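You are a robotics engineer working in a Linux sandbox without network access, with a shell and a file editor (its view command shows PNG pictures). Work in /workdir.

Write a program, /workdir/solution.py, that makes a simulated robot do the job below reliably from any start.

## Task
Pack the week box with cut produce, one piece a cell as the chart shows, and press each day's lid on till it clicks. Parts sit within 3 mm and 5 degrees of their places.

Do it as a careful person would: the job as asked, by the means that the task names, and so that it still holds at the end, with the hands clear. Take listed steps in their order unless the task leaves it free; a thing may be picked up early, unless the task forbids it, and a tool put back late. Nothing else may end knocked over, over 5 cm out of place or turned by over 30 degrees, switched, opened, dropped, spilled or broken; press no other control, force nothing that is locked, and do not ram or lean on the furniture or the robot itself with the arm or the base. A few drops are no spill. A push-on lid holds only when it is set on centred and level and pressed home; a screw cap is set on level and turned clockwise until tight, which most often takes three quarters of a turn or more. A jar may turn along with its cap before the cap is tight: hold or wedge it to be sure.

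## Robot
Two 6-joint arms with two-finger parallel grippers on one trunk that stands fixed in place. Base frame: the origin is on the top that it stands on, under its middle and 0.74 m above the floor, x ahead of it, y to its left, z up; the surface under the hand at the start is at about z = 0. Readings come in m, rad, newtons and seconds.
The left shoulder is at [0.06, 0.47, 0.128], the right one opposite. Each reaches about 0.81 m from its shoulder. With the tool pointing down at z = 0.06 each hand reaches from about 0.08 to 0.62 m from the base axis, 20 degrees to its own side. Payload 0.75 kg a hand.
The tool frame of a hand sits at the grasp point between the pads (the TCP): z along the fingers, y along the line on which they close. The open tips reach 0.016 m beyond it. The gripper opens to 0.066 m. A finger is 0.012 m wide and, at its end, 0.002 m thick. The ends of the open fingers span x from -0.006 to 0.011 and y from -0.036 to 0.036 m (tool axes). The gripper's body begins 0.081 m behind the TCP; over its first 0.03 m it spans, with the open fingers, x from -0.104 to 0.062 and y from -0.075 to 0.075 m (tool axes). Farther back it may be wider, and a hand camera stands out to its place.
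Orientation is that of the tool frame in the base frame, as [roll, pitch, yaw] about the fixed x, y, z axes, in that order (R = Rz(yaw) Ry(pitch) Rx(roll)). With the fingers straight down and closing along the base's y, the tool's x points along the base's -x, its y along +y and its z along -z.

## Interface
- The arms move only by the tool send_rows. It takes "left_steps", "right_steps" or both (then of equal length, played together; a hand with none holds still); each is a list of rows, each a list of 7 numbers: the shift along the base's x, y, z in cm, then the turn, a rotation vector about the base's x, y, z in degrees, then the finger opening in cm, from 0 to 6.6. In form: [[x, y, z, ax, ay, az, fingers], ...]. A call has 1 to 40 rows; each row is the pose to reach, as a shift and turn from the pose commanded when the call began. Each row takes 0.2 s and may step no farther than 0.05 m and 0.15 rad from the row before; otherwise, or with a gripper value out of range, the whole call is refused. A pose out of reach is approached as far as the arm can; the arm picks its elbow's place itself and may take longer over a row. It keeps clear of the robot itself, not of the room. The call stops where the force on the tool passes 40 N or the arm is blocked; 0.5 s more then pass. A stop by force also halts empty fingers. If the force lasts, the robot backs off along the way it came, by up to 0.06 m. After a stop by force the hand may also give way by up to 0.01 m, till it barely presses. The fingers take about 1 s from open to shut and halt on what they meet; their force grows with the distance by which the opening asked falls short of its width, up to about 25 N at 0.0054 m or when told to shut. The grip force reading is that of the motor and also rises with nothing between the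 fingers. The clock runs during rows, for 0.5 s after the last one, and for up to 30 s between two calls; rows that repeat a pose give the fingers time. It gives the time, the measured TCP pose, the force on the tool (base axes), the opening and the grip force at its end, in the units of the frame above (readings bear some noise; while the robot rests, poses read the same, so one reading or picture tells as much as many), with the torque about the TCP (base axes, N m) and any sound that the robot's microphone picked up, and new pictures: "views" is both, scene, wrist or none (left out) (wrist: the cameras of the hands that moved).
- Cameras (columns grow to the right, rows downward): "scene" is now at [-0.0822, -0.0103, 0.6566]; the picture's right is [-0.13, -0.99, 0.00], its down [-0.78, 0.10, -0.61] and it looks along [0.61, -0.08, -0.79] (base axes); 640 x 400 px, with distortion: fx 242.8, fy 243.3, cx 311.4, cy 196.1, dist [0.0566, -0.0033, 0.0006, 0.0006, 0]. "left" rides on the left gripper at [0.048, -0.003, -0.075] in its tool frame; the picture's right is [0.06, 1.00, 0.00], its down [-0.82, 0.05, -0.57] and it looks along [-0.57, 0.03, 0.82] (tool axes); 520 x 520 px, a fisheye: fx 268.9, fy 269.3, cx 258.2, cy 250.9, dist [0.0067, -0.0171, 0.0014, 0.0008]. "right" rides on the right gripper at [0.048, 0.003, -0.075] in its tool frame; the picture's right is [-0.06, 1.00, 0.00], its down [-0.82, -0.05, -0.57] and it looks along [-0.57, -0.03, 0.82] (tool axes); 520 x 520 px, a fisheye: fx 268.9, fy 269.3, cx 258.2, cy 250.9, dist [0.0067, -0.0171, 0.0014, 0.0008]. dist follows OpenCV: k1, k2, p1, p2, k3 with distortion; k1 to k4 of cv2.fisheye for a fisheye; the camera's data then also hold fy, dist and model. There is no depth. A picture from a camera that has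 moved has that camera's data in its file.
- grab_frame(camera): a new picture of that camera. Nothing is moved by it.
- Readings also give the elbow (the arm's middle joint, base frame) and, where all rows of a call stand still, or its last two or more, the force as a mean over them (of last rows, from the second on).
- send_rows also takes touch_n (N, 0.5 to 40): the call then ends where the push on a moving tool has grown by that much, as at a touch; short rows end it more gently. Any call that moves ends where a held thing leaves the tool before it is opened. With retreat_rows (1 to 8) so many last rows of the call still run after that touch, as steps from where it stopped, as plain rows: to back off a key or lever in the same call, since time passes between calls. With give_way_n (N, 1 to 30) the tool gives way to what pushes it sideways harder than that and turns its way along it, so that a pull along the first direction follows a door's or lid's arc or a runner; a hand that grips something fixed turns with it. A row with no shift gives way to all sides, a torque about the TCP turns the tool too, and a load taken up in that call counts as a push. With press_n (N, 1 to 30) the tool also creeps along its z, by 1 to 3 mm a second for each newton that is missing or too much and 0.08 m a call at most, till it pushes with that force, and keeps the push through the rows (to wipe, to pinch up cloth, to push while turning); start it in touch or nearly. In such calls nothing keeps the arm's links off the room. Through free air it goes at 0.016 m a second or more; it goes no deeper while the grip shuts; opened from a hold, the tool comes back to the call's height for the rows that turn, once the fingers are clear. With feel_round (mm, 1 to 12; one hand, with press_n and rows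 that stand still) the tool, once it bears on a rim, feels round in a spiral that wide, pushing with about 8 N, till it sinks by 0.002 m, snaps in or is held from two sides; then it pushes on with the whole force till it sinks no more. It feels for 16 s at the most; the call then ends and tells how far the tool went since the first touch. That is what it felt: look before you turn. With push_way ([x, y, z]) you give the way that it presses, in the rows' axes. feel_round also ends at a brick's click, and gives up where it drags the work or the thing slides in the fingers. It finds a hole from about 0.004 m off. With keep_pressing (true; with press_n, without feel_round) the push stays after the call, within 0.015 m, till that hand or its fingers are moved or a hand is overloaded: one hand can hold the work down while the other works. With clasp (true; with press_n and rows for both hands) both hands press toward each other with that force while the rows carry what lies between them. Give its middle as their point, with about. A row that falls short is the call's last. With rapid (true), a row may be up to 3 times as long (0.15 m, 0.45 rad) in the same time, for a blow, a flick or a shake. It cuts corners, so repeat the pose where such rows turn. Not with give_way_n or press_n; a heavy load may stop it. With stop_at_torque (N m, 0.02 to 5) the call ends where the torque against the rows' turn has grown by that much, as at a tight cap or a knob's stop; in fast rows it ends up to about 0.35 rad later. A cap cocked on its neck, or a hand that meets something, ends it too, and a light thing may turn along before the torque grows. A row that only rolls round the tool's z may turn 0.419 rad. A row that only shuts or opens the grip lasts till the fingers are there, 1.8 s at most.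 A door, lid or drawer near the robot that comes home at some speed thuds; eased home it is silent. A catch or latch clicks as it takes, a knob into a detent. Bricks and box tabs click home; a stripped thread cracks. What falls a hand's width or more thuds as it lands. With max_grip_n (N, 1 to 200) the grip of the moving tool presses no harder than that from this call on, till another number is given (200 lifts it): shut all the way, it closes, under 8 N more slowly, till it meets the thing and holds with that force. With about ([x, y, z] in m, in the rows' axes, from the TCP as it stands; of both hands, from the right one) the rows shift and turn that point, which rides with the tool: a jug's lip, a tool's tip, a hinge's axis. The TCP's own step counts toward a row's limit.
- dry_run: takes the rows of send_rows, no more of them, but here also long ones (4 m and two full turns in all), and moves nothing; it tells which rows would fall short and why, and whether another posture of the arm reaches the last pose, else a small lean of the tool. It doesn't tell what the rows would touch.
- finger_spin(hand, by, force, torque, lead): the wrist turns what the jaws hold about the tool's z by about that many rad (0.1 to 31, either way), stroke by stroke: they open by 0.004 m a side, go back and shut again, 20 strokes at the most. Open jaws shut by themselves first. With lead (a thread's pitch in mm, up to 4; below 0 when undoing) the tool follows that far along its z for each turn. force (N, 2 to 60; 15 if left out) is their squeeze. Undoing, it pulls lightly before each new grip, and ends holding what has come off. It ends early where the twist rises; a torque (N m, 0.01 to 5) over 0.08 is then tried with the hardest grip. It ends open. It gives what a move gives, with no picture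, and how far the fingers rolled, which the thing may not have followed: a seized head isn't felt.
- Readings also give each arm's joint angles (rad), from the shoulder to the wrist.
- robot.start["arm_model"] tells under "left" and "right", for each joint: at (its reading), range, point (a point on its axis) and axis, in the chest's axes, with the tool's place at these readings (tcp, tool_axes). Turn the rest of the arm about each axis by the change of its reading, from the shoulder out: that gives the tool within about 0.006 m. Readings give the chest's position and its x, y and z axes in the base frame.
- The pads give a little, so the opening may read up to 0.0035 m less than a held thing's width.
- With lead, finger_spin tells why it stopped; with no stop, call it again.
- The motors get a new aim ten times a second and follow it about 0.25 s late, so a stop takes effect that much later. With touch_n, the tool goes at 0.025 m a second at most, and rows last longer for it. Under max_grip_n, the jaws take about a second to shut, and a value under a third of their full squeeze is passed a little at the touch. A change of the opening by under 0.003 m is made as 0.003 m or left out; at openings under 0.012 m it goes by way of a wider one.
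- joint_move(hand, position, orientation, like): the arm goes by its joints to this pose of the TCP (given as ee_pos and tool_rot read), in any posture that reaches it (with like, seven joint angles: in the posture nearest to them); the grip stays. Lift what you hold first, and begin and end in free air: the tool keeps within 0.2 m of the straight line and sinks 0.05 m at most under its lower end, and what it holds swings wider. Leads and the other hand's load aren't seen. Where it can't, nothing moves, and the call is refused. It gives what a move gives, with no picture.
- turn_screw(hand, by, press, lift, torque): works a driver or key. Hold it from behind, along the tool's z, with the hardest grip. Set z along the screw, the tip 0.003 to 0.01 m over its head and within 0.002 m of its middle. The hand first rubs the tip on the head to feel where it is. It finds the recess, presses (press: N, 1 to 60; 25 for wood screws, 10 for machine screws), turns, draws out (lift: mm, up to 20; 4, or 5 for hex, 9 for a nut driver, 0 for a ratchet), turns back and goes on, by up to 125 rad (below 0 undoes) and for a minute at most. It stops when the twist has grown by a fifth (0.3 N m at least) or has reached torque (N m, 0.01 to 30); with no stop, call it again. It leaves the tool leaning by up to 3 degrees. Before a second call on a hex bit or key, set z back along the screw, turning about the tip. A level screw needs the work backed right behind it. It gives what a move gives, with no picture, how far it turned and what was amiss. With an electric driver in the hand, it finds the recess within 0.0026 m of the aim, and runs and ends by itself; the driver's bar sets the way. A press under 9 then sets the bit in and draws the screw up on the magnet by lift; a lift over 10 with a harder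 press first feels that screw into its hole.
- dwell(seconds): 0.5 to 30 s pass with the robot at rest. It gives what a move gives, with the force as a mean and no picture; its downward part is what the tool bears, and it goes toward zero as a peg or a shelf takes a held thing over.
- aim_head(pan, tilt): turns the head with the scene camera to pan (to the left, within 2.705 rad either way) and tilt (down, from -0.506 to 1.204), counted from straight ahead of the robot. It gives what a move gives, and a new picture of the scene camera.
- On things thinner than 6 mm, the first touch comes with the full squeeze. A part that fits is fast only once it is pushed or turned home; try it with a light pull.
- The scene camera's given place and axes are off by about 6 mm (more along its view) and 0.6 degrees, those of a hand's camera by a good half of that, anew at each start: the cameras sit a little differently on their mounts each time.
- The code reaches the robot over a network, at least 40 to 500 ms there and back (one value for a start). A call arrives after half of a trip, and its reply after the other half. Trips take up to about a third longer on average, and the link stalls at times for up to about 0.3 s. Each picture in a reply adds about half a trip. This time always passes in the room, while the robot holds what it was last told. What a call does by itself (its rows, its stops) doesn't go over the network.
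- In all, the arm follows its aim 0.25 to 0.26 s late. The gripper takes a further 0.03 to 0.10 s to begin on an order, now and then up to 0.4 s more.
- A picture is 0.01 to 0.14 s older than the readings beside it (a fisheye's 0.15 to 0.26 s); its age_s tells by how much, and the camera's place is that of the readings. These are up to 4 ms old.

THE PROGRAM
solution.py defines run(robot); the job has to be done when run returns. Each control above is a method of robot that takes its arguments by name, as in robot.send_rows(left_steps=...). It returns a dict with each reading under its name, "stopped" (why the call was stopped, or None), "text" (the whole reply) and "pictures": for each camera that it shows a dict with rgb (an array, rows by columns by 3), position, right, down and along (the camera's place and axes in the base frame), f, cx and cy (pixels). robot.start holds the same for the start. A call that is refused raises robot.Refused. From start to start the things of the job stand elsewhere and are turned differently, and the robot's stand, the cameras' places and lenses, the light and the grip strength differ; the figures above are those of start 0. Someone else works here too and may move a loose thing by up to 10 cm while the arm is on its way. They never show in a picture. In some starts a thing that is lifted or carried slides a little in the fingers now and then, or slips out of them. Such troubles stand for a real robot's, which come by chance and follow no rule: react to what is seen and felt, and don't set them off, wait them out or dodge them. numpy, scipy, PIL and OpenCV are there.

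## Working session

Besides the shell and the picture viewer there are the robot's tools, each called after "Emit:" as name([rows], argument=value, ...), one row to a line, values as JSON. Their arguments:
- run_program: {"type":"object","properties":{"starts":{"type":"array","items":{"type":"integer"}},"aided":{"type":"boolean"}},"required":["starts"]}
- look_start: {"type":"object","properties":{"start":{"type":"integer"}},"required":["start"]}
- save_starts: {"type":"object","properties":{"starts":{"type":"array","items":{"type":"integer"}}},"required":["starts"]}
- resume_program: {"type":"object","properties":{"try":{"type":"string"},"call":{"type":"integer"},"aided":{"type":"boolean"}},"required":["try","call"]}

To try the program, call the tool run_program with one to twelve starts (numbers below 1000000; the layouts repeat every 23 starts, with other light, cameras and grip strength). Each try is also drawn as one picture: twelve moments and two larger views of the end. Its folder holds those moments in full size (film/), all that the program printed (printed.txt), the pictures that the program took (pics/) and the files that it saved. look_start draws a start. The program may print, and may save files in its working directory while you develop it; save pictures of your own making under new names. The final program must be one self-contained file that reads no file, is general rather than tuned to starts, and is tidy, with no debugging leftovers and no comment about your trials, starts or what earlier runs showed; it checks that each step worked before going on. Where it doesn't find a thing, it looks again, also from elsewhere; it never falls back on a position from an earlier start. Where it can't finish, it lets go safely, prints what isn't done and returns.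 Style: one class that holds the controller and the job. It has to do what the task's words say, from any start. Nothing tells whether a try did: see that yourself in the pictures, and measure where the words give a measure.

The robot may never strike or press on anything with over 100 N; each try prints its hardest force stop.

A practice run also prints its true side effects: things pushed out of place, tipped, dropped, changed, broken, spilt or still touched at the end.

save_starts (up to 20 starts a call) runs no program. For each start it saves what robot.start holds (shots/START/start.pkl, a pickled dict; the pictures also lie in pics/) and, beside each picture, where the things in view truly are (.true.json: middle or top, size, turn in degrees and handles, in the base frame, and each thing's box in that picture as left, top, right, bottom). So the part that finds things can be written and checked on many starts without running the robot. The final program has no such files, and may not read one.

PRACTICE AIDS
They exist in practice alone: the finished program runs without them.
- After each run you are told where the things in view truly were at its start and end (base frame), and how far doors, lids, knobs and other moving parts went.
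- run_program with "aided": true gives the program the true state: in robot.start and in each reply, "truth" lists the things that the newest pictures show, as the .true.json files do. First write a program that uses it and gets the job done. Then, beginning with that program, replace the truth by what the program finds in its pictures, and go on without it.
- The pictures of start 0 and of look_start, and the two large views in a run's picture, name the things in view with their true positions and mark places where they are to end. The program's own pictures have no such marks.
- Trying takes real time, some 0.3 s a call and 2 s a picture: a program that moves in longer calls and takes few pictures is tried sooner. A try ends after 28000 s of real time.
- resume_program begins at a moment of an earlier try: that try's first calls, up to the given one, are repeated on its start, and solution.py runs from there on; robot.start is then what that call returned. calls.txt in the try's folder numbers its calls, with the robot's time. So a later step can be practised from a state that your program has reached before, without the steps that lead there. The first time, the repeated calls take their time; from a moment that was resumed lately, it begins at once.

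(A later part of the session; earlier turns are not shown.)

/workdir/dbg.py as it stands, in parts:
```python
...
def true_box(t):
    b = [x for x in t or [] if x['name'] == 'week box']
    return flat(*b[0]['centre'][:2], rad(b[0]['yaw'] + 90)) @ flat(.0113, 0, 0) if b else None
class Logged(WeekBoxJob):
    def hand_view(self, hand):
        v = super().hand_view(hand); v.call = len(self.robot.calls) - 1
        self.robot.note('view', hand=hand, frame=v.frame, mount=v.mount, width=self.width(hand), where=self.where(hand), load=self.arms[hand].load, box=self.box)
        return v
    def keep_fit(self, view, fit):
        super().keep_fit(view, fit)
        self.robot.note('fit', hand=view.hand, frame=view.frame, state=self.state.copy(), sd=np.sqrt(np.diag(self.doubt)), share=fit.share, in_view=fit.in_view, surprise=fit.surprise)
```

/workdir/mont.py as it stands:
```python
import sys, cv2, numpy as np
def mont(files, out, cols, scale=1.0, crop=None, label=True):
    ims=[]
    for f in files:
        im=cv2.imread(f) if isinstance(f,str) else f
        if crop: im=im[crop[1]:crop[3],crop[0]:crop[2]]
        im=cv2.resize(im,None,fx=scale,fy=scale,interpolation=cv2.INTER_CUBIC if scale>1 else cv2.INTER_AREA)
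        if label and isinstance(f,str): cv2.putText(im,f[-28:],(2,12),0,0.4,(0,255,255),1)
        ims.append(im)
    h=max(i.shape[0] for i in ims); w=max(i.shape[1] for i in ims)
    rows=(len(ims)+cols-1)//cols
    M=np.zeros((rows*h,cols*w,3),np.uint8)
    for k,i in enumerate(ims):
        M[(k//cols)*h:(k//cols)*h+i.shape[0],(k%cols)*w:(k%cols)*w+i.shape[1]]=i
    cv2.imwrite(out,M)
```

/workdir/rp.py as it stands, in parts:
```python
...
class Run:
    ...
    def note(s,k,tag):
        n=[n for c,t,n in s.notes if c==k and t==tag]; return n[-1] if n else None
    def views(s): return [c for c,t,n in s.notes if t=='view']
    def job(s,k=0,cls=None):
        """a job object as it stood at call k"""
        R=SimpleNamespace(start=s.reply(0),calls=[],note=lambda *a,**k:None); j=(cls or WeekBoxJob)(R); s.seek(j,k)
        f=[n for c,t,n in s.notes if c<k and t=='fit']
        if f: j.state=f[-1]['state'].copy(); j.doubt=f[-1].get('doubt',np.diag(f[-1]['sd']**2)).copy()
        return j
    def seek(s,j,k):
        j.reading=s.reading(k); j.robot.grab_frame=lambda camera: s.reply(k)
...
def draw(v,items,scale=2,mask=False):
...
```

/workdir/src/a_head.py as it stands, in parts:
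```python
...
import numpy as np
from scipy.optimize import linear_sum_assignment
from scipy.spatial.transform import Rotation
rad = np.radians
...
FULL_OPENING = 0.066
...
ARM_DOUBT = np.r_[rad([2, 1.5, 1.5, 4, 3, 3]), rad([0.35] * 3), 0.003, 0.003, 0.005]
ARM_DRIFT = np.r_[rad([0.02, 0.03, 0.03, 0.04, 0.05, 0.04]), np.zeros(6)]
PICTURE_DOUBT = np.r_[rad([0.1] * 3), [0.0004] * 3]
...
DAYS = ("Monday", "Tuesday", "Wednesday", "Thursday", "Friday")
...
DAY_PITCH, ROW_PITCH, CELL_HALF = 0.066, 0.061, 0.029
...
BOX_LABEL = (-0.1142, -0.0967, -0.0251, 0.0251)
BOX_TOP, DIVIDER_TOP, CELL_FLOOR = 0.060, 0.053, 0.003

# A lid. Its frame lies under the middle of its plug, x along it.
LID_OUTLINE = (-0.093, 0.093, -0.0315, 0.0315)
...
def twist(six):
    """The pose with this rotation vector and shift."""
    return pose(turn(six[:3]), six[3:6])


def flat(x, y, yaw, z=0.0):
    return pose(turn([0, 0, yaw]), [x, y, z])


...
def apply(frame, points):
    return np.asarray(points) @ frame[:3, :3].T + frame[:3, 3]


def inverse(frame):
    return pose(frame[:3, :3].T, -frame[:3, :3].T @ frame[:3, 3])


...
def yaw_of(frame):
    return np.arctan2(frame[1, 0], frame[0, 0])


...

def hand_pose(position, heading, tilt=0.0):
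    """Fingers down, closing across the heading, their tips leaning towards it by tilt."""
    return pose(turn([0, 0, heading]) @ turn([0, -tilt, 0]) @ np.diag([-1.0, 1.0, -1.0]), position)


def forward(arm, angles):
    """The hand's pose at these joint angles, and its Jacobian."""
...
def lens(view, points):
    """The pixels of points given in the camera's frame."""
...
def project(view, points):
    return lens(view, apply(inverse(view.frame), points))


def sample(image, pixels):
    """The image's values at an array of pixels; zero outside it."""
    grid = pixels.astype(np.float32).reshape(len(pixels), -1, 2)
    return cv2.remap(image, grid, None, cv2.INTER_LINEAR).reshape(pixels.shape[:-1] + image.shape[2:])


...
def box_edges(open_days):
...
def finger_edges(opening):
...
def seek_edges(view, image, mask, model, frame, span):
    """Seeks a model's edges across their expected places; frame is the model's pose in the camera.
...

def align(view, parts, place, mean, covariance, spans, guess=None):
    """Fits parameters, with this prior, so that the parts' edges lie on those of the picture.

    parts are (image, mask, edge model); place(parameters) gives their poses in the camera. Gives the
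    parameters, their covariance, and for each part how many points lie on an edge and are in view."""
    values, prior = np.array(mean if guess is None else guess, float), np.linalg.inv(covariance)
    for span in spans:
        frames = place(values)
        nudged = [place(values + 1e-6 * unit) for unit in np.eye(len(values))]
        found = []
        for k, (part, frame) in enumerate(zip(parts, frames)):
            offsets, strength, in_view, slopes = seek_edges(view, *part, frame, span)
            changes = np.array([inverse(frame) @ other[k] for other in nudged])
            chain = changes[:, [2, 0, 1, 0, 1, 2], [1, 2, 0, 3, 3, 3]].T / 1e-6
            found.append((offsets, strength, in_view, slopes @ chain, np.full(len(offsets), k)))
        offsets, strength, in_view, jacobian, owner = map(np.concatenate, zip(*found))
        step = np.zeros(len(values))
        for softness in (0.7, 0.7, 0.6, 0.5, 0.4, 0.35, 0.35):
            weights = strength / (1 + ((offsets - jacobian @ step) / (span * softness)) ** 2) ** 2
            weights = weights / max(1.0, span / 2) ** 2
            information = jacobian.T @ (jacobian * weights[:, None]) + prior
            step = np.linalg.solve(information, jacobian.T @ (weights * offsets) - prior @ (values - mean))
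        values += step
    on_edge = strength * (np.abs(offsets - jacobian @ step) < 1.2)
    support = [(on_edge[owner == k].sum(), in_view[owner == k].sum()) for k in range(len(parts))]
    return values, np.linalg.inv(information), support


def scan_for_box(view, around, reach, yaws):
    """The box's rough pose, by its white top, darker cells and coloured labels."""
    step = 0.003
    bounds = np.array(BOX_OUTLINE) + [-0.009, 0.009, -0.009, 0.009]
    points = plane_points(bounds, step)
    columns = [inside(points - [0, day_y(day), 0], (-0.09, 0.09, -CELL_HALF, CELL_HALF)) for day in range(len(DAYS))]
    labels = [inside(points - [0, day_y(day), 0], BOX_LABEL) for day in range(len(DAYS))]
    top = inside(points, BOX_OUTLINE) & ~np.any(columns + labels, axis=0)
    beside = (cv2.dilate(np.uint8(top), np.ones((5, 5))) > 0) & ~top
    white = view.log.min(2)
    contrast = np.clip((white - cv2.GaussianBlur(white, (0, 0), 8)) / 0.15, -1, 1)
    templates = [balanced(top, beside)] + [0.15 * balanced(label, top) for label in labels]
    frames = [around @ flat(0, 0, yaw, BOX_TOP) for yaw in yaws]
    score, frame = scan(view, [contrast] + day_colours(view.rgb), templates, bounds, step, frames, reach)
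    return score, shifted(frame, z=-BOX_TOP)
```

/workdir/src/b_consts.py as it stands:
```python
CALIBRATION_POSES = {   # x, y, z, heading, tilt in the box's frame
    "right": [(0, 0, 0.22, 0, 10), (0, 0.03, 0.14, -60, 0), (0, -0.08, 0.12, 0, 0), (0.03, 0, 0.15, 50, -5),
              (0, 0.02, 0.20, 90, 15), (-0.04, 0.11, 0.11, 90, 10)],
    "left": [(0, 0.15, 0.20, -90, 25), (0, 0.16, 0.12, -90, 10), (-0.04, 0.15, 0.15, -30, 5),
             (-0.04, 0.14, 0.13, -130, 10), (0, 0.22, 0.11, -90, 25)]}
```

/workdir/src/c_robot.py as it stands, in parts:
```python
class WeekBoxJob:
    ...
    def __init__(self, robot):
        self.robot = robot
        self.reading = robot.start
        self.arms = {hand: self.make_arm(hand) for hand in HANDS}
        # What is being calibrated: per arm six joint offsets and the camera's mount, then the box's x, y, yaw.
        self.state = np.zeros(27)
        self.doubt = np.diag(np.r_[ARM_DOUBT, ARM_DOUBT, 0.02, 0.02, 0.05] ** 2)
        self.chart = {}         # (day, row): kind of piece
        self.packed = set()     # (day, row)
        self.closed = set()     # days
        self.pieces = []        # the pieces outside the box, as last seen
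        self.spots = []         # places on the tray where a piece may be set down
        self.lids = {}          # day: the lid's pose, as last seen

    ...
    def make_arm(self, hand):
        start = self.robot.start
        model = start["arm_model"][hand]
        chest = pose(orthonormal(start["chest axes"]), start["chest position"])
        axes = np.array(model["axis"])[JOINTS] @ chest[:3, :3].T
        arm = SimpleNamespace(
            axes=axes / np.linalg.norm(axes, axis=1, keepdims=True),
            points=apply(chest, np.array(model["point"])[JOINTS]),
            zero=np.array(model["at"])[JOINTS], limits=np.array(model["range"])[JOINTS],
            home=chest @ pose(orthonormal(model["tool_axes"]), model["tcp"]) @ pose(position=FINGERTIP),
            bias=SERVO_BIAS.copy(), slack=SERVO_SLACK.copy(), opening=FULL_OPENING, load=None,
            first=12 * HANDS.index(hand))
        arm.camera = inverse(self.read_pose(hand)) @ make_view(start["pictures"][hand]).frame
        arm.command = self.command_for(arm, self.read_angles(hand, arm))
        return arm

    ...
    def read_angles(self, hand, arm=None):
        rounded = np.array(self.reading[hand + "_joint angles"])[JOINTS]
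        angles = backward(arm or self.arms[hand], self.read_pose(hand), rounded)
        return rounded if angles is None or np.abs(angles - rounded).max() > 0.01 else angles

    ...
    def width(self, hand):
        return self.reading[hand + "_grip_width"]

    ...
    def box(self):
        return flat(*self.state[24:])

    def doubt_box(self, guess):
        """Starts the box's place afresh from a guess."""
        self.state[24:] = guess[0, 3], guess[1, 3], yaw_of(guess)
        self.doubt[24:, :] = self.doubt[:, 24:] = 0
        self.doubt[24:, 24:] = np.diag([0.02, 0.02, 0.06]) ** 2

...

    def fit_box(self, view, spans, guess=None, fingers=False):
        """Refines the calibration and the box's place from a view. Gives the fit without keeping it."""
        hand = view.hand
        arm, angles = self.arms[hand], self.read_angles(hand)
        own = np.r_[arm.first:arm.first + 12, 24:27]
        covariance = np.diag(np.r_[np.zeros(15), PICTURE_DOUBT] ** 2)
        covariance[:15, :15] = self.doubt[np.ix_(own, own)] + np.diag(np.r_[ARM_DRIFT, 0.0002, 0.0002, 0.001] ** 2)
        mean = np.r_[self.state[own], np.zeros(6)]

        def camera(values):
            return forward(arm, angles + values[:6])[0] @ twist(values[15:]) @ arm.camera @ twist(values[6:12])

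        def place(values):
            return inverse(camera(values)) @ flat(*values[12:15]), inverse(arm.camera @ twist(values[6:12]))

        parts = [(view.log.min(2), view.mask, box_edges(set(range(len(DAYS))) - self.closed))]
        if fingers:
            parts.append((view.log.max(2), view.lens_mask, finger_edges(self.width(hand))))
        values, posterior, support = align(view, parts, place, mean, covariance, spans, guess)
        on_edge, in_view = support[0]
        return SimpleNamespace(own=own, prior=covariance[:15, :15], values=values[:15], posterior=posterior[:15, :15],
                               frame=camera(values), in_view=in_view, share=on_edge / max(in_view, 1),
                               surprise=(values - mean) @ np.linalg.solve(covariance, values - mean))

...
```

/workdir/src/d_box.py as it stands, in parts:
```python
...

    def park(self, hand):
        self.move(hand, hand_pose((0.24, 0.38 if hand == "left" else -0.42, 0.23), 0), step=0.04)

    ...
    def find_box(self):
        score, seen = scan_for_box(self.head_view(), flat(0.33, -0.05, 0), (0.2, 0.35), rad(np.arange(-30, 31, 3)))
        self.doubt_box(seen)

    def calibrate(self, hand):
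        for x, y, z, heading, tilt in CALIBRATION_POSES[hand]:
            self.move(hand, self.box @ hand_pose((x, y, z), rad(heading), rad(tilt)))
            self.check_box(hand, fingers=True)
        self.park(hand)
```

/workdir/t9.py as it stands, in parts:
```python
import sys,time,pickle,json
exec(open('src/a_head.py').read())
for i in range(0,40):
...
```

View /workdir/v/a.png

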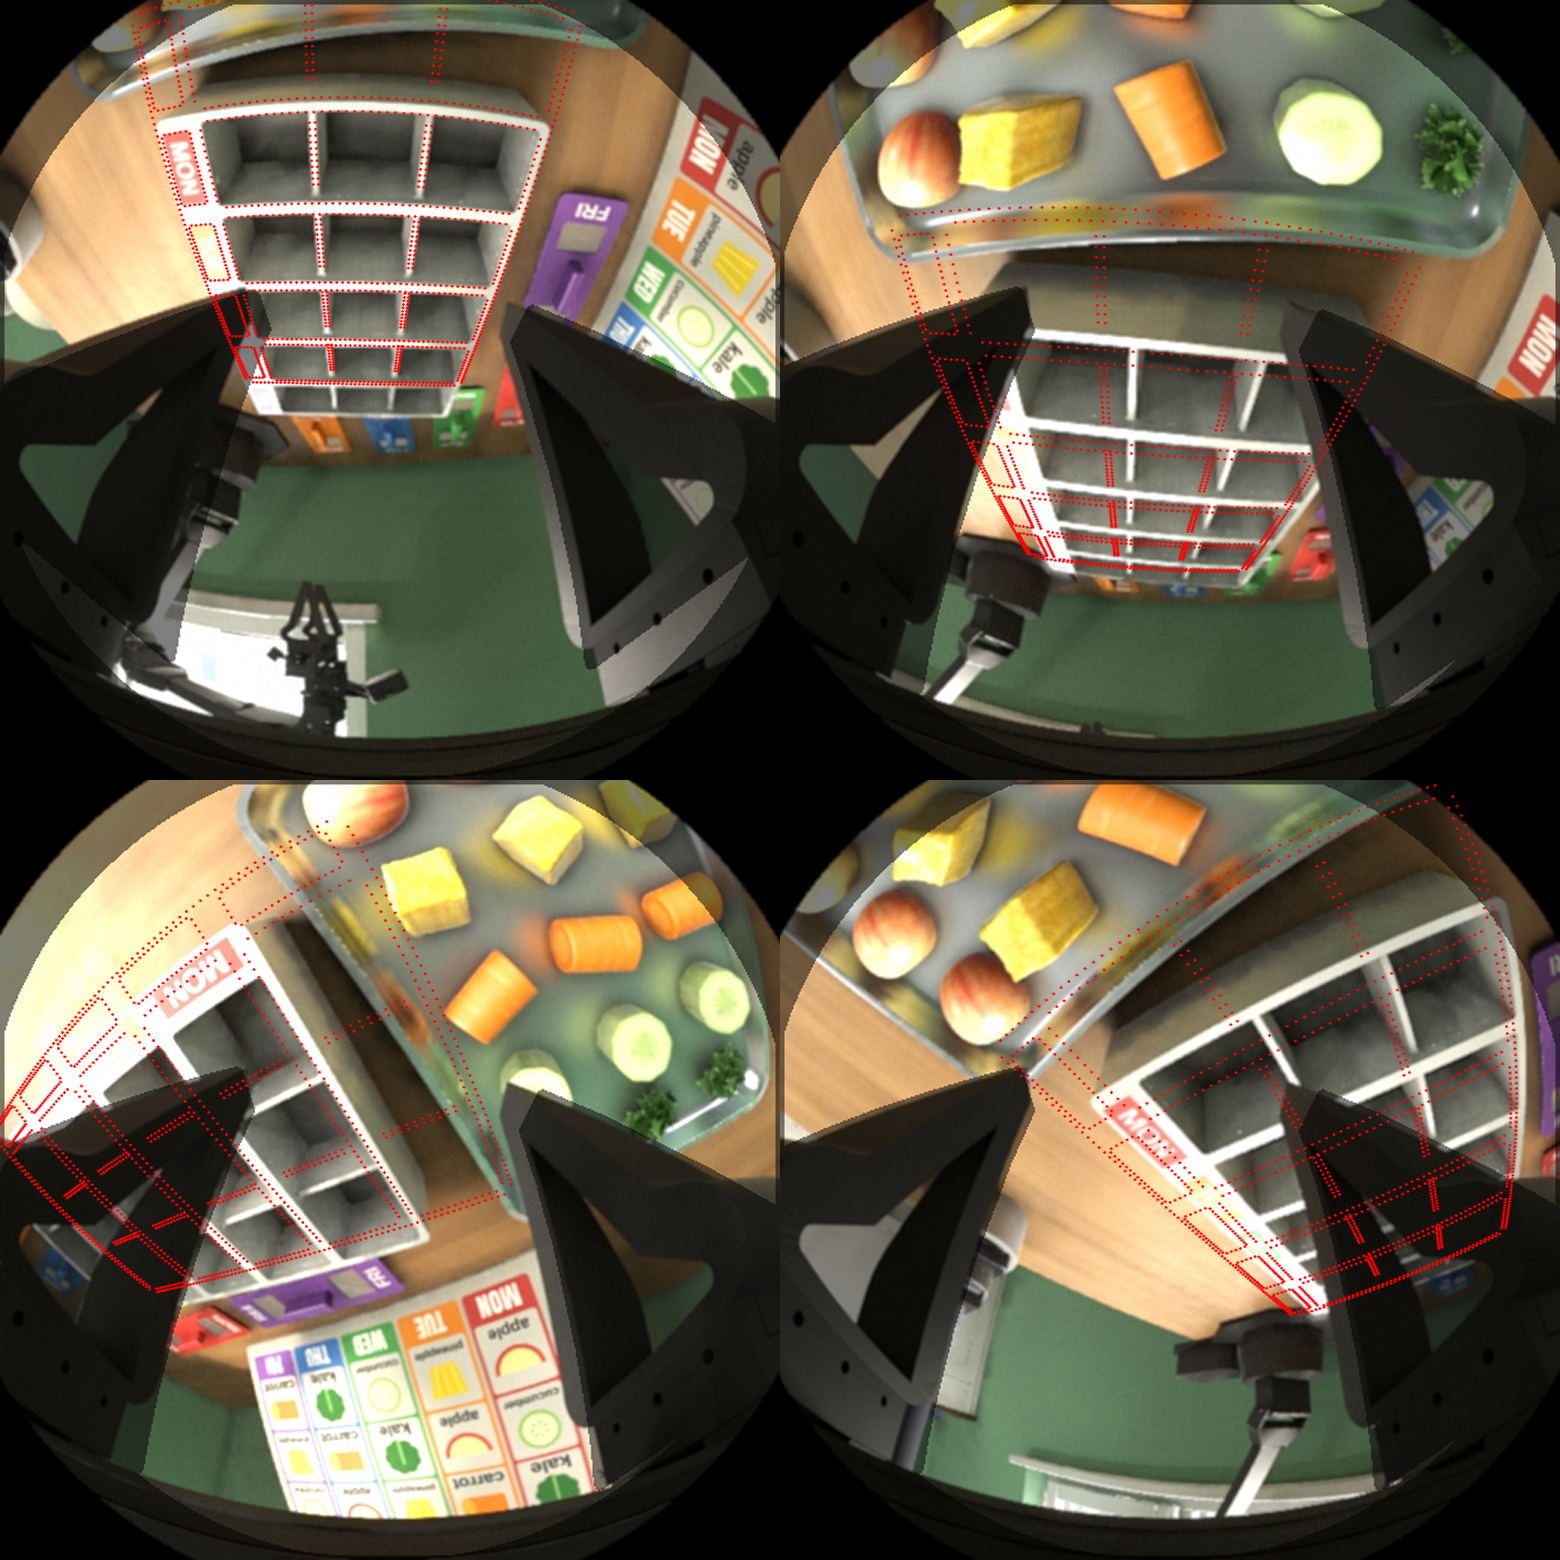

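```bash
cd /workdir && python3 - <<'EOF'
s=open('src/c_robot.py').read()
i=s.index("    def doubt_box(self, guess):"); j=s.index("    def hand_view")
s=s[:i]+s[j:]
i=s.index("    def fit_box(")
s=s[:i]+'''    def fit_box(self, view, spans, guess=None, moved=False):
        """Refines the calibration and the box's place from a view. Gives the fit without keeping it."""
        arm, angles = self.arms[view.hand], self.read_angles(view.hand)
        own = np.r_[arm.first:arm.first + 12, 24:27]
        state, doubt = self.state.copy(), self.doubt.copy()
        doubt[own, own] += np.r_[ARM_DRIFT, BOX_DRIFT] ** 2
        if moved:
            state[24:] = guess[12:15]
            doubt[24:, :] = doubt[:, 24:] = 0
            doubt[24:, 24:] = np.diag(BOX_DOUBT ** 2)
        prior = doubt[np.ix_(own, own)]
        mean, covariance = np.r_[state[own], np.zeros(6)], block_diag(prior, np.diag(PICTURE_DOUBT ** 2))

        def camera(values):
            return forward(arm, angles + values[:6])[0] @ twist(values[15:]) @ arm.camera @ twist(values[6:12])

        def place(values):
            return inverse(camera(values)) @ flat(*values[12:15]), inverse(arm.camera @ twist(values[6:12]))

        parts = [(view.log.min(2), view.mask, box_edges(set(range(len(DAYS))) - self.closed))]
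        if not arm.calibrated:
            parts.append((view.log.max(2), view.lens_mask, finger_edges(self.width(view.hand))))
        values, posterior, support = align(view, parts, place, mean, covariance, spans, guess)
        gain = doubt[:, own] @ np.linalg.inv(prior)
        on_edge, in_view = support[0]
        return SimpleNamespace(
            values=values, frame=camera(values), part=parts[0], in_view=in_view, share=on_edge / max(in_view, 1),
            surprise=(values - mean) @ np.linalg.solve(covariance, values - mean),
            state=state + gain @ (values - mean)[:15], doubt=doubt - gain @ (prior - posterior[:15, :15]) @ gain.T)

    def keep_fit(self, view, fit):
        self.state, self.doubt, view.frame = fit.state, fit.doubt, fit.frame
'''
s=s.replace("opening=FULL_OPENING, load=None,\n            first=","opening=FULL_OPENING, load=None,\n            calibrated=False, first=")
s=s.replace("self.doubt = np.diag(np.r_[ARM_DOUBT, ARM_DOUBT, 0.02, 0.02, 0.05] ** 2)","self.doubt = np.diag(np.r_[ARM_DOUBT, ARM_DOUBT, BOX_DOUBT] ** 2)")
open('src/c_robot.py','w').write(s)
s=open('src/a_head.py').read()
s=s.replace("from scipy.optimize","from scipy.linalg import block_diag\nfrom scipy.optimize")
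s=s.replace("BOX_TOP, DIVIDER_TOP, CELL_FLOOR = 0.060, 0.053, 0.003\n","BOX_TOP, DIVIDER_TOP, CELL_FLOOR = 0.060, 0.053, 0.003\nBOX_DOUBT, BOX_DRIFT = np.array([0.02, 0.02, 0.06]), np.array([0.0002, 0.0002, 0.001])\n")
s=s.replace('''def scan_for_box(''','''def agreement(view, part, frame):
    """How well a part at this pose in the camera explains the picture's edges."""
    offsets, strength, in_view, _ = seek_edges(view, *part, frame, 2)
    return (strength * (np.abs(offsets) < 2)).sum() - 0.3 * in_view.sum()


def scan_for_box(''')
open('src/a_head.py','w').write(s)
s=open('src/d_box.py').read()
i=s.index("    def park(")
s='''
    def check_box(self, hand):
        """Takes a picture and calibrates by it, following the box if it has moved.

        Gives the view; its shows_box tells whether the box was made out in it."""
        def good(fit):
            return fit.share > 0.5 and fit.surprise < 50 and fit.in_view > 150

        def fit_afresh(values, box):
            return self.fit_box(view, (10, 7, 5, 3, 2, 1.5), np.r_[values[:12], box[:2, 3], yaw_of(box), values[15:]], True)

        view = self.hand_view(hand)
        view.shows_box = False
        fit = first = self.fit_box(view, (6, 4, 3, 2, 1.5))
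        if fit.in_view < 150:
            return view
        if not good(fit):
            _, seen = scan_for_box(view, self.box, (0.12, 0.12), rad(np.arange(-30, 31, 3)))
            fit = fit_afresh(np.r_[self.state[self.arms[hand].first:][:12], np.zeros(9)], seen)
        # The cells repeat, so a fit may be a whole cell off.
        for _ in range(3):
            boxes = [flat(*fit.values[12:15]) @ flat(rows * ROW_PITCH, days * DAY_PITCH, 0)
                     for rows, days in ((0, 0), (1, 0), (-1, 0), (0, 1), (0, -1))]
            best = max(boxes, key=lambda box: agreement(view, fit.part, inverse(fit.frame) @ box))
            if best is boxes[0]:
                break
            fit = fit_afresh(fit.values, best)
        if fit is not first:
            unmoved = self.fit_box(view, (4, 3, 2, 1.5), fit.values)
            if good(unmoved) and unmoved.share > 0.9 * fit.share:
                fit = unmoved
        if good(fit):
            self.keep_fit(view, fit)
            view.shows_box = True
        return view

'''+s[i:]
s=s.replace("self.doubt_box(seen)","self.state[24:] = *seen[:2, 3], yaw_of(seen)").replace("self.check_box(hand, fingers=True)\n","self.check_box(hand)\n        self.arms[hand].calibrated = True\n")
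open('src/d_box.py','w').write(s)
s=open('dbg.py').read()
s=s.replace("sd=np.sqrt(np.diag(self.doubt))","doubt=self.doubt.copy()").replace("        super().keep_fit(view, fit)\n","        super().keep_fit(view, fit); view.fit = fit\n")
open('dbg.py','w').write(s)
s=open('rp.py').read()
s=s.replace("j.doubt=f[-1].get('doubt',np.diag(f[-1]['sd']**2)).copy()","j.doubt=f[-1]['doubt'].copy() if 'doubt' in f[-1] else j.doubt")
open('rp.py','w').write(s)
EOF
cat > t11.py <<'EOF'
from rp import *
def recal(r,show=True):
    j=r.job(0); B=true_box(r.calls[0][2]['truth']); 
    class K(WeekBoxJob):
        def keep_fit(s,v,f): super().keep_fit(v,f); v.fit=f
    j.__class__=K
    r.seek(j,3); j.find_box()
    for k in r.views()[:11]:
        r.seek(j,k); h=r.note(k,'view')['hand']; t=time.time(); v=j.check_box(h); a=j.arms[h].first; f=getattr(v,'fit',None)
        if show: print(h[0],k,'none' if f is None else 'n%d sh%.2f su%.0f'%(f.in_view,f.share,f.surprise),'box',((j.box-B)[:2,3]*1000).round(1),'%.1f'%np.degrees(yaw_of(j.box)-yaw_of(B)),np.degrees(j.state[a:a+6]).round(1),(j.state[a+9:a+12]*1000).round(1),'%.1fs'%(time.time()-t))
    return j
if __name__=='__main__':
  for n in ('006_start1','006_start2'): recal(Run(n))
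EOF
python3 t11.py
```

```text
r 5 n1121 sh0.90 su3 box [2.2 8.5] -0.2 [ 0.3 -0.3 -0.1  3.4 -3.  -0.2] [-1.3  0.4 -1.4] 0.8s
r 7 n845 sh0.87 su2 box [3.5 9.7] 0.2 [ 0.1  0.1 -0.6  3.6 -2.8 -0.8] [-1.4  0.2 -1.4] 0.2s
r 9 n630 sh0.84 su2 box [3.8 9. ] 0.6 [-0.  -0.1 -0.3  3.7 -2.9 -1.3] [-1.5  0.1 -1.4] 0.2s
r 11 n868 sh0.86 su3 box [4.  8.5] 0.4 [-0.  -0.2 -0.2  3.7 -3.  -1.1] [-1.5  0.1 -1.4] 0.2s
r 13 n767 sh0.75 su2 box [4.3 8.5] 0.3 [-0.  -0.3 -0.1  3.7 -3.  -1. ] [-1.5  0.1 -1.4] 0.2s
r 15 n436 sh0.72 su1 box [4.3 8.3] 0.3 [-0.  -0.3 -0.1  3.6 -3.  -0.9] [-1.5  0.1 -1.4] 0.2s
l 18 n1115 sh0.72 su5 box [8.1 5.1] -0.4 [-0.4 -0.7 -0.1 -3.   0.5 -1.7] [ 2.  -0.6  9.2] 1.0s
l 20 n1103 sh0.59 su18 box [8.3 4.6] -0.3 [-0.2 -0.  -1.5 -3.4  1.4 -1.3] [ 2.  -0.8  9.3] 0.2s
l 22 n603 sh0.60 su11 box [10.6  2.9] -0.7 [-0.4  0.6 -2.4 -3.2  1.5 -1.7] [ 2.2 -0.5  9.1] 0.2s
l 24 n717 sh0.65 su32 box [9.8 3.4] -0.7 [-0.4  0.4 -2.1 -3.3  1.  -1.5] [ 2.5 -0.2  8.9] 0.2s
l 26 none box [9.8 3.4] -0.7 [-0.4  0.4 -2.1 -3.3  1.  -1.5] [ 2.5 -0.2  8.9] 1.0s
r 5 n880 sh0.91 su2 box [-1.3 -3. ] -1.0 [-0.2  0.  -0.1 -1.3  0.9 -0.3] [-0.7 -3.6  1.4] 0.2s
r 7 n864 sh0.70 su1 box [-1.6 -4.6] -0.7 [-0.3 -0.4  0.3 -1.3  0.8 -0.6] [-0.8 -3.6  1.4] 0.2s
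r 9 n647 sh0.92 su1 box [-1.8 -5.6] -0.7 [-0.3 -0.6  0.6 -1.4  0.7 -0.7] [-0.7 -3.5  1.4] 0.2s
r 11 n876 sh0.79 su2 box [-0.6 -5. ] -0.8 [-0.3 -0.4  0.4 -1.4  0.7 -0.6] [-0.7 -3.5  1.4] 0.2s
r 13 n788 sh0.85 su2 box [-1.1 -5.3] -0.7 [-0.3 -0.5  0.6 -1.5  0.7 -0.7] [-0.7 -3.5  1.4] 0.2s
r 15 n436 sh0.68 su2 box [-1.3 -5.8] -0.8 [-0.3 -0.6  0.7 -1.4  0.6 -0.6] [-0.7 -3.5  1.4] 0.2s
l 18 n1164 sh0.76 su5 box [-2.3 -4.8] -0.6 [ 1.   0.8 -1.1 -1.3 -0.4  4.7] [-0.5  3.1 -0. ] 0.2s
l 20 n1044 sh0.65 su4 box [-3.5 -3.9] -0.4 [ 1.2  0.7 -1.1 -1.6 -0.2  5.3] [-0.4  3.1 -0.1] 0.2s
l 22 n779 sh0.64 su8 box [-3.7 -3.2] -0.4 [ 1.2  0.6 -0.8 -1.6 -0.6  5.3] [-0.3  3.3 -0.1] 0.2s
l 24 n791 sh0.67 su1 box [-4.  -3.1] -0.3 [ 1.3  0.5 -0.7 -1.6 -0.6  5.4] [-0.3  3.3 -0.1] 0.2s
l 26 n1039 sh0.62 su2 box [-3.6 -2.9] -0.4 [ 1.2  0.5 -0.7 -1.6 -0.5  5.3] [-0.3  3.3 -0.1] 0.2s
```

```bash
cd /workdir && cat > t12.py <<'EOF'
from t11 import *
r=Run('006_start1'); j=recal(r,False); ims=[]
for k in (18,20,24,26):
    r.seek(j,k); v=j.hand_view('left'); f=j.fit_box(v,(6,4,3,2,1.5)); v.frame=f.frame; print(f.share,f.surprise,np.degrees(f.values[15:18]),f.values[18:]*1000)
    B=flat(*f.values[12:15]); off,st,iv,_=seek_edges(v,*f.part,inverse(v.frame)@B,1.5); P=apply(B,f.part[2][:,0]); ok=(st>.3)&(abs(off)<1.2)
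    im=draw(v,[(P[ok],(0,160,0)),(P[~ok&iv],(0,0,255))],2.6,True); c=project(v,B[:3,3]+[0,.04,.06])*2.6
    x0=int(np.clip(c[0]-400,0,552)); y0=int(np.clip(c[1]-330,0,650)); ims.append(im[y0:y0+700,x0:x0+800])
mont(ims,'v/a.png',2)
EOF
python3 t12.py
```

```text
0.7031740716303936 14.33967931391455 [ 0.1425  0.0478 -0.0135] [ 0.3016 -0.6461  0.0011]
0.5921548813933356 2.7059306931102998 [0.0134 0.0739 0.0446] [-0.2905 -0.1035 -0.0359]
0.6562674386160714 8.698452037646716 [ 0.0064  0.0546 -0.1052] [0.1481 0.6512 0.1645]
0.45421435049052145 16.33515403899071 [0.0808 0.1571 0.0062] [ 0.2708 -0.1343  0.2934]
```

View /workdir/v/a.png

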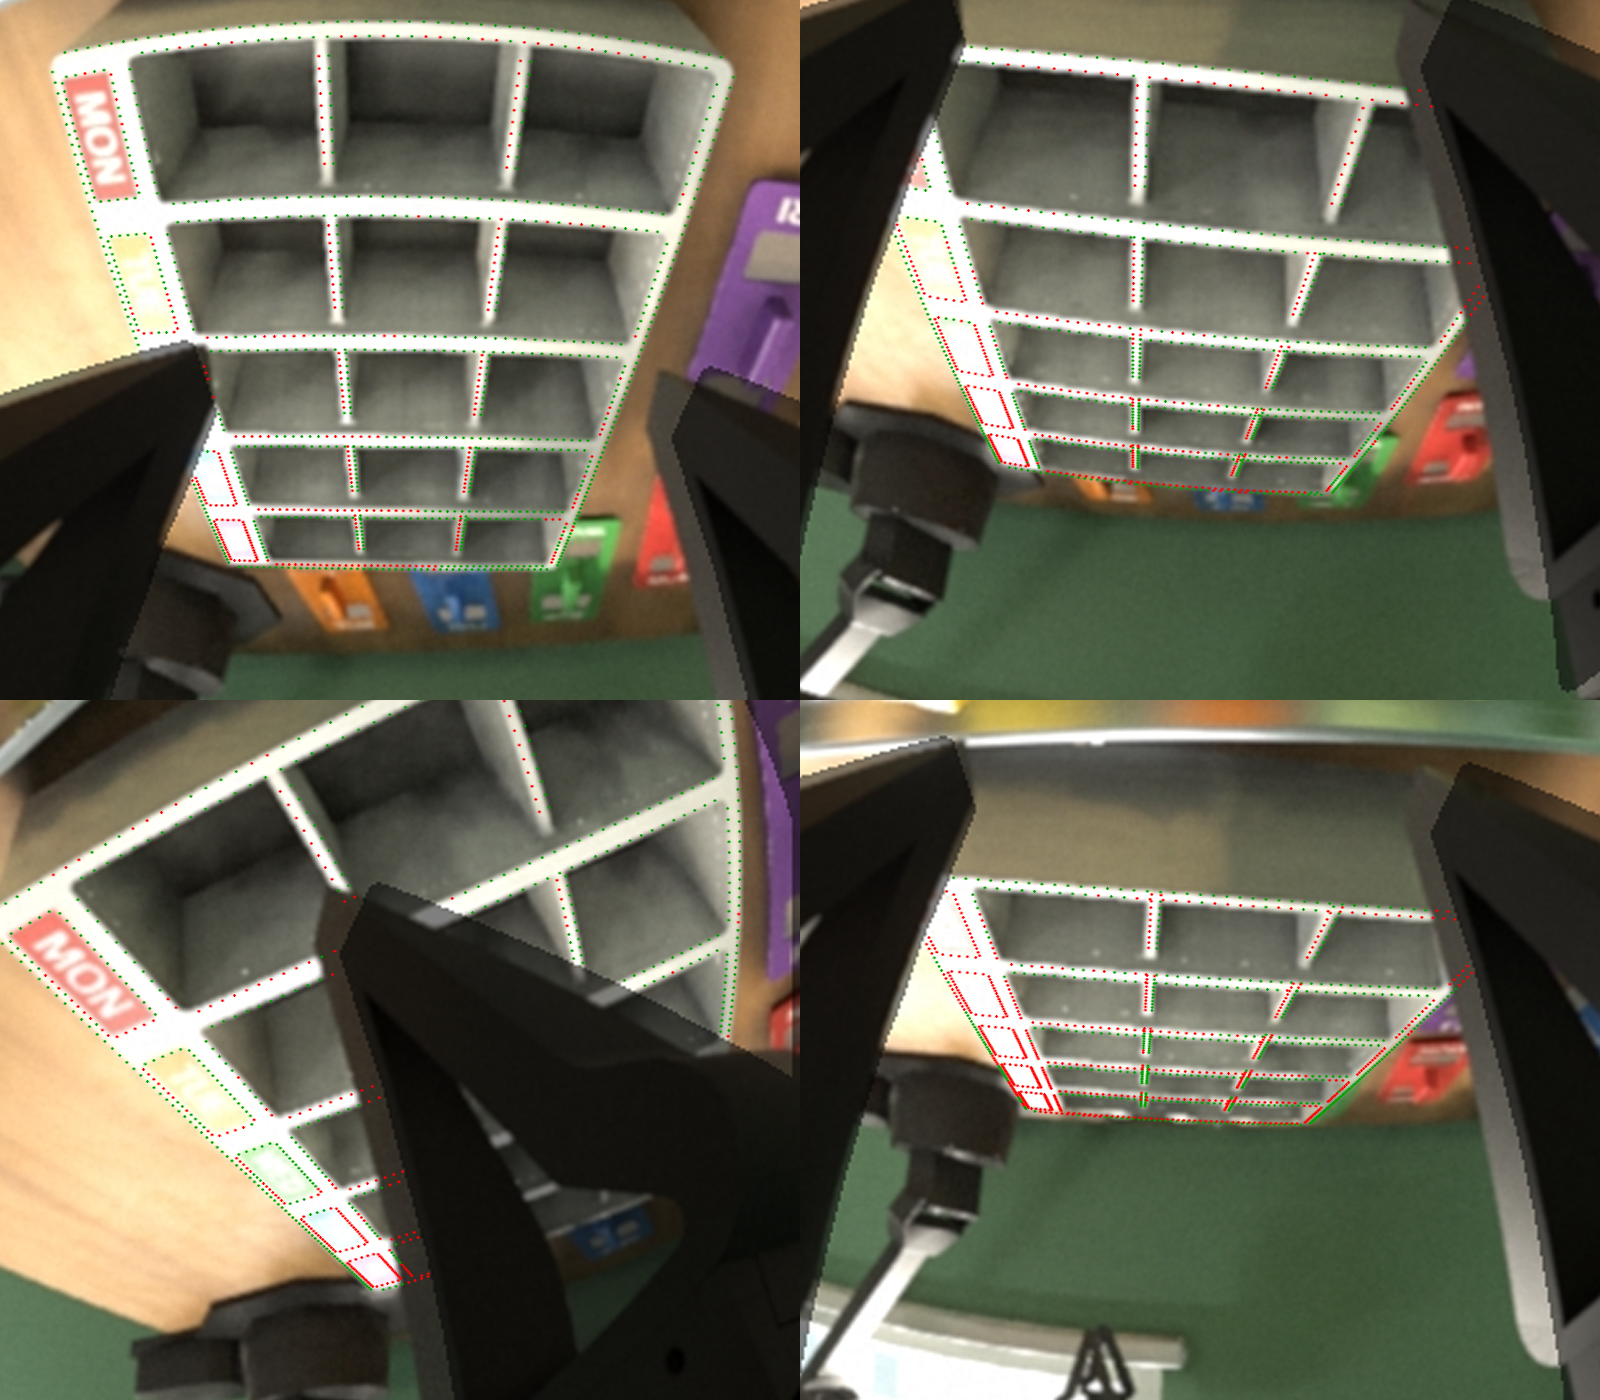

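```bash
cd /workdir && python3 - <<'EOF'
s=open('src/a_head.py').read()
i=s.index("def align("); j=s.index("def agreement(")
s=s[:i]+'''def align(view, parts, place, mean, covariance, spans, guess=None):
    """Fits parameters, with this prior, so that the parts' edges lie on those of the picture.

    parts are (image, mask, edge model); place(parameters) gives their poses in the camera. Bright
    things bloom, so each part's edges may also lie off by a common amount. Gives the parameters,
    their covariance, and for each part how many points lie on an edge and how many are in view."""
    count, blooms = len(mean), np.eye(len(parts))
    values = np.r_[mean if guess is None else guess, np.zeros(len(parts))]
    mean, prior = np.r_[mean, np.zeros(len(parts))], block_diag(np.linalg.inv(covariance), blooms / 0.5 ** 2)
    for span in spans:
        frames = place(values[:count])
        nudged = [place(values[:count] + 1e-6 * unit) for unit in np.eye(count)]
        found = []
        for k, (part, frame) in enumerate(zip(parts, frames)):
            offsets, strength, in_view, slopes = seek_edges(view, *part, frame, span)
            changes = np.array([inverse(frame) @ other[k] for other in nudged])
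            chain = changes[:, [2, 0, 1, 0, 1, 2], [1, 2, 0, 3, 3, 3]].T / 1e-6
            owner = np.full(len(offsets), k)
            found.append((offsets - values[count + k], strength, in_view, np.hstack([slopes @ chain, blooms[owner]]), owner))
        offsets, strength, in_view, jacobian, owner = map(np.concatenate, zip(*found))
        step = np.zeros(len(values))
        for softness in (0.9, 0.8, 0.7, 0.6, 0.5, 0.5):
            weights = strength / (1 + ((offsets - jacobian @ step) / (span * softness)) ** 2) ** 2
            weights = weights / max(1.0, span / 2) ** 2
            information = jacobian.T @ (jacobian * weights[:, None]) + prior
            step = np.linalg.solve(information, jacobian.T @ (weights * offsets) - prior @ (values - mean))
        values += step
    on_edge = strength * (np.abs(offsets - jacobian @ step) < 1.2)
    support = [(on_edge[owner == k].sum(), in_view[owner == k].sum()) for k in range(len(parts))]
    return values[:count], np.linalg.inv(information)[:count, :count], support


'''+s[j:]
open('src/a_head.py','w').write(s)
s=open('src/c_robot.py').read()
s=s.replace('''        def place(values):
            return inverse(camera(values)) @ flat(*values[12:15]), inverse(arm.camera @ twist(values[6:12]))

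        parts = [(view.log.min(2), view.mask, box_edges(set(range(len(DAYS))) - self.closed))]
        if not arm.calibrated:
            parts.append((view.log.max(2), view.lens_mask, finger_edges(self.width(view.hand))))
        values, posterior, support = align(view, parts, place, mean, covariance, spans, guess)
''','''        part = view.log.min(2), view.mask, box_edges(set(range(len(DAYS))) - self.closed)
        values, posterior, support = align(view, [part], lambda at: [inverse(camera(at)) @ flat(*at[12:15])],
                                           mean, covariance, spans, guess)
''').replace("part=parts[0]","part=part").replace("calibrated=False, ","")
s=s.replace('''        gain = doubt[:, own] @ np.linalg.inv(prior)
''','''        state, doubt = updated(state, doubt, own, values[:15], posterior[:15, :15])
''').replace('''            surprise=(values - mean) @ np.linalg.solve(covariance, values - mean),
            state=state + gain @ (values - mean)[:15], doubt=doubt - gain @ (prior - posterior[:15, :15]) @ gain.T)''','''            surprise=(values - mean) @ np.linalg.solve(covariance, values - mean), state=state, doubt=doubt)''')
s=s.replace('''        prior = doubt[np.ix_(own, own)]
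        mean, covariance = np.r_[state[own], np.zeros(6)], block_diag(prior, np.diag(PICTURE_DOUBT ** 2))
''','''        mean, covariance = np.r_[state[own], np.zeros(6)], block_diag(doubt[np.ix_(own, own)], np.diag(PICTURE_DOUBT ** 2))
''')
s+='''
    def fit_fingers(self, hand, views):
        """Finds where the camera sits on the hand from the open fingers' outline in these views."""
        arm, view = self.arms[hand], views[0]
        image = np.mean([each.log.max(2) for each in views], axis=0)
        model = finger_edges(self.width(hand))
        own = np.arange(arm.first + 6, arm.first + 12)
        mean, covariance = self.state[own], self.doubt[np.ix_(own, own)]
        hand_frame = inverse(arm.camera @ twist(mean))
        shifts = np.mgrid[-8:8.1:0.8, -8:8.1:0.8, -14:14.1:2].reshape(3, -1, 1).transpose(1, 2, 0) / 1000
        light, dark = (sample(image, lens(view, apply(hand_frame, model[:, 0] + side * model[:, 2]) - shifts))
                       for side in (-0.0007, 0.0007))
        guess = mean + np.r_[0, 0, 0, shifts[np.argmax(np.minimum(light - dark, 0.4).sum(1)), 0]]
        values, posterior, _ = align(view, [(image, view.lens_mask, model)], lambda at: [inverse(arm.camera @ twist(at))],
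                                     mean, covariance, (3, 2, 2, 1.5), guess)
        self.state, self.doubt = updated(self.state, self.doubt, own, values, posterior)
'''
open('src/c_robot.py','w').write(s)
s=open('src/a_head.py').read()
s=s.replace('''def hand_pose(''','''def updated(state, doubt, own, values, covariance):
    """A state and its covariance, given the new values and covariance of a part of it."""
    prior = doubt[np.ix_(own, own)]
    gain = doubt[:, own] @ np.linalg.inv(prior)
    return state + gain @ (values - state[own]), doubt - gain @ (prior - covariance) @ gain.T


def hand_pose(''')
open('src/a_head.py','w').write(s)
s=open('src/d_box.py').read()
s=s.replace('''        for x, y, z, heading, tilt in CALIBRATION_POSES[hand]:''','''        views = []
        for x, y, z, heading, tilt in CALIBRATION_POSES[hand]:''').replace('''            self.check_box(hand)
        self.arms[hand].calibrated = True
''','''            views.append(self.check_box(hand))
        self.fit_fingers(hand, views)
''')
open('src/d_box.py','w').write(s)
s=open('t11.py').read()
s=s.replace("    for k in r.views()[:11]:","    V=[]; j.ims=[]\n    for n,k in enumerate(r.views()[:11]):").replace("f=getattr(v,'fit',None)\n","""f=getattr(v,'fit',None); V.append(v)
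        if n in (5,10):
            print('before',(j.state[a+6:a+12]*1000).round(1),(np.sqrt(np.diag(j.doubt))[a+6:a+12]*1000).round(1)); j.fit_fingers(h,V); print('after',(j.state[a+6:a+12]*1000).round(1),(np.sqrt(np.diag(j.doubt))[a+6:a+12]*1000).round(1))
            w=j.hand_view(h); w.rgb=np.mean([x.rgb for x in V],0).astype(np.uint8); w.frame=w.mount; j.ims.append(draw(w,[(finger_edges(j.width(h))[:,0],(0,0,255))],2)[380:900,200:900]); V=[]
""").replace("for n in ('006_start1','006_start2'): recal(Run(n))","mont(sum([recal(Run(n)).ims for n in ('006_start1','006_start2')],[]),'v/a.png',2)")
open('t11.py','w').write(s)
EOF
python3 t11.py
```

```text
r 5 n1124 sh0.92 su3 box [3.8 9.2] -0.3 [ 0.4 -0.5 -0.2  3.1 -3.  -0.3] [-0.3 -0.4  0.4] 0.4s
r 7 n867 sh0.92 su1 box [ 3.4 10.4] -0.9 [ 0.5 -0.2 -0.4  3.2 -2.8  0.4] [-0.   0.  -0.2] 0.1s
r 9 n637 sh0.84 su3 box [4.8 9. ] 0.5 [ 0.1 -0.1 -0.4  3.5 -2.9 -1.4] [-1.5  0.5 -1.5] 0.1s
r 11 n869 sh0.91 su1 box [4.6 9. ] 0.5 [ 0.1 -0.2 -0.2  3.5 -3.1 -1.3] [-1.2  0.5 -1.6] 0.1s
r 13 n769 sh0.81 su1 box [4.2 9.4] 0.4 [ 0.2 -0.2 -0.1  3.5 -3.2 -1.3] [-1.1  0.5 -2. ] 0.1s
before [-6.3  3.8  2.6 -1.1  0.4 -1.7] [1.3 3.6 5.  0.4 0.9 1.1]
after [-6.3  7.4 -3.  -1.6  0.2 -1.7] [1.2 1.7 1.3 0.2 0.2 0.5]
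r 15 n436 sh0.85 su1 box [4.1 9.2] 0.5 [ 0.1 -0.2 -0.2  3.5 -3.1 -0.9] [-1.6  0.2 -1.7] 0.3s
l 18 n1113 sh0.92 su1 box [4.6 8.8] 0.4 [ 0.  -0.2 -0.1 -3.   0.1 -0.5] [-0.   0.  -0.1] 0.6s
l 20 n1056 sh0.80 su2 box [5.9 7.7] 0.2 [-0.   0.4 -0.6 -2.9  0.1 -0.7] [ 0.1  1.3 -1.1] 0.1s
l 22 n576 sh0.75 su4 box [7.2 6.5] -0.0 [ 0.3  0.1 -0.5 -3.3  0.2 -0.6] [4.5 1.1 0.2] 0.1s
l 24 n664 sh0.84 su0 box [7.5 6.3] -0.0 [ 0.3  0.3 -0.6 -3.4  0.2 -0.6] [4.8 1.2 0. ] 0.1s
before [-4.6 -3.4 -3.4  4.8  1.2 -0.1] [1.8 3.8 5.1 0.5 0.9 1. ]
after [-4.8 -2.5 -4.   5.   1.5 -0.7] [1.6 2.2 1.3 0.2 0.2 0.5]
l 26 n1160 sh0.71 su2 box [7.  6.9] 0.0 [ 0.4  0.1 -0.2 -3.4 -0.  -0.6] [ 5.   1.5 -0.7] 0.2s
r 5 n882 sh0.93 su0 box [ 0.4 -0.9] -1.0 [-0.2  0.3  0.2 -1.1  0.5 -0.2] [0.  0.  0.3] 0.1s
r 7 n861 sh0.91 su2 box [-0.5 -2.7] -0.6 [-0.3  0.3 -0.  -1.4  0.5 -0.7] [-1.4 -2.2 -1.1] 0.1s
r 9 n637 sh0.93 su2 box [-0.9 -5.4] -0.6 [-0.4 -0.3  0.5 -1.5  0.6 -0.8] [-0.9 -2.9  0.4] 0.1s
r 11 n873 sh0.92 su1 box [ 0.2 -4.9] -0.8 [-0.4 -0.2  0.4 -1.5  0.6 -0.7] [-0.5 -2.9  0.6] 0.1s
r 13 n788 sh0.88 su0 box [-0. -5.] -0.8 [-0.4 -0.3  0.4 -1.5  0.6 -0.7] [-0.5 -3.   0.6] 0.1s
before [ 4.4  0.9  0.5 -0.6 -3.2  0.9] [1.3 3.6 5.  0.5 0.8 1. ]
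after [ 4.4  1.2 -0.4 -0.8 -3.3  0.9] [1.2 1.7 1.3 0.2 0.2 0.4]
r 15 n432 sh0.87 su1 box [-0.2 -5.4] -0.8 [-0.4 -0.3  0.4 -1.5  0.7 -0.7] [-0.8 -3.3  0.9] 0.2s
l 18 n1161 sh0.89 su4 box [-1.7 -4.2] -0.5 [ 0.6  0.4 -1.2 -1.   0.3  4.6] [-0.4  2.   3.4] 0.1s
l 20 n1053 sh0.85 su2 box [-2.8 -3.2] -0.3 [ 0.9  0.6 -1.  -1.2 -0.   5.1] [0.  2.8 0.4] 0.1s
l 22 n788 sh0.79 su2 box [-3.5 -2.7] -0.1 [ 0.9  0.3 -0.6 -1.3 -0.6  5.2] [-1.   3.2 -0.1] 0.1s
l 24 n797 sh0.80 su1 box [-3.1 -2.7] -0.2 [ 0.9  0.4 -0.5 -1.4 -0.7  5.1] [-0.4  4.1 -0.9] 0.1s
before [ 4.9 -1.8 -2.6 -0.5  3.9 -0.6] [1.8 3.8 5.1 0.5 0.8 1. ]
after [ 5.  -1.7 -1.7 -0.2  3.3 -0.1] [1.6 2.  1.3 0.2 0.3 0.5]
l 26 n1036 sh0.80 su2 box [-3.4 -1.6] -0.2 [ 1.   0.1 -0.2 -1.3 -0.7  5.3] [-0.2  3.3 -0.1] 0.2s
```

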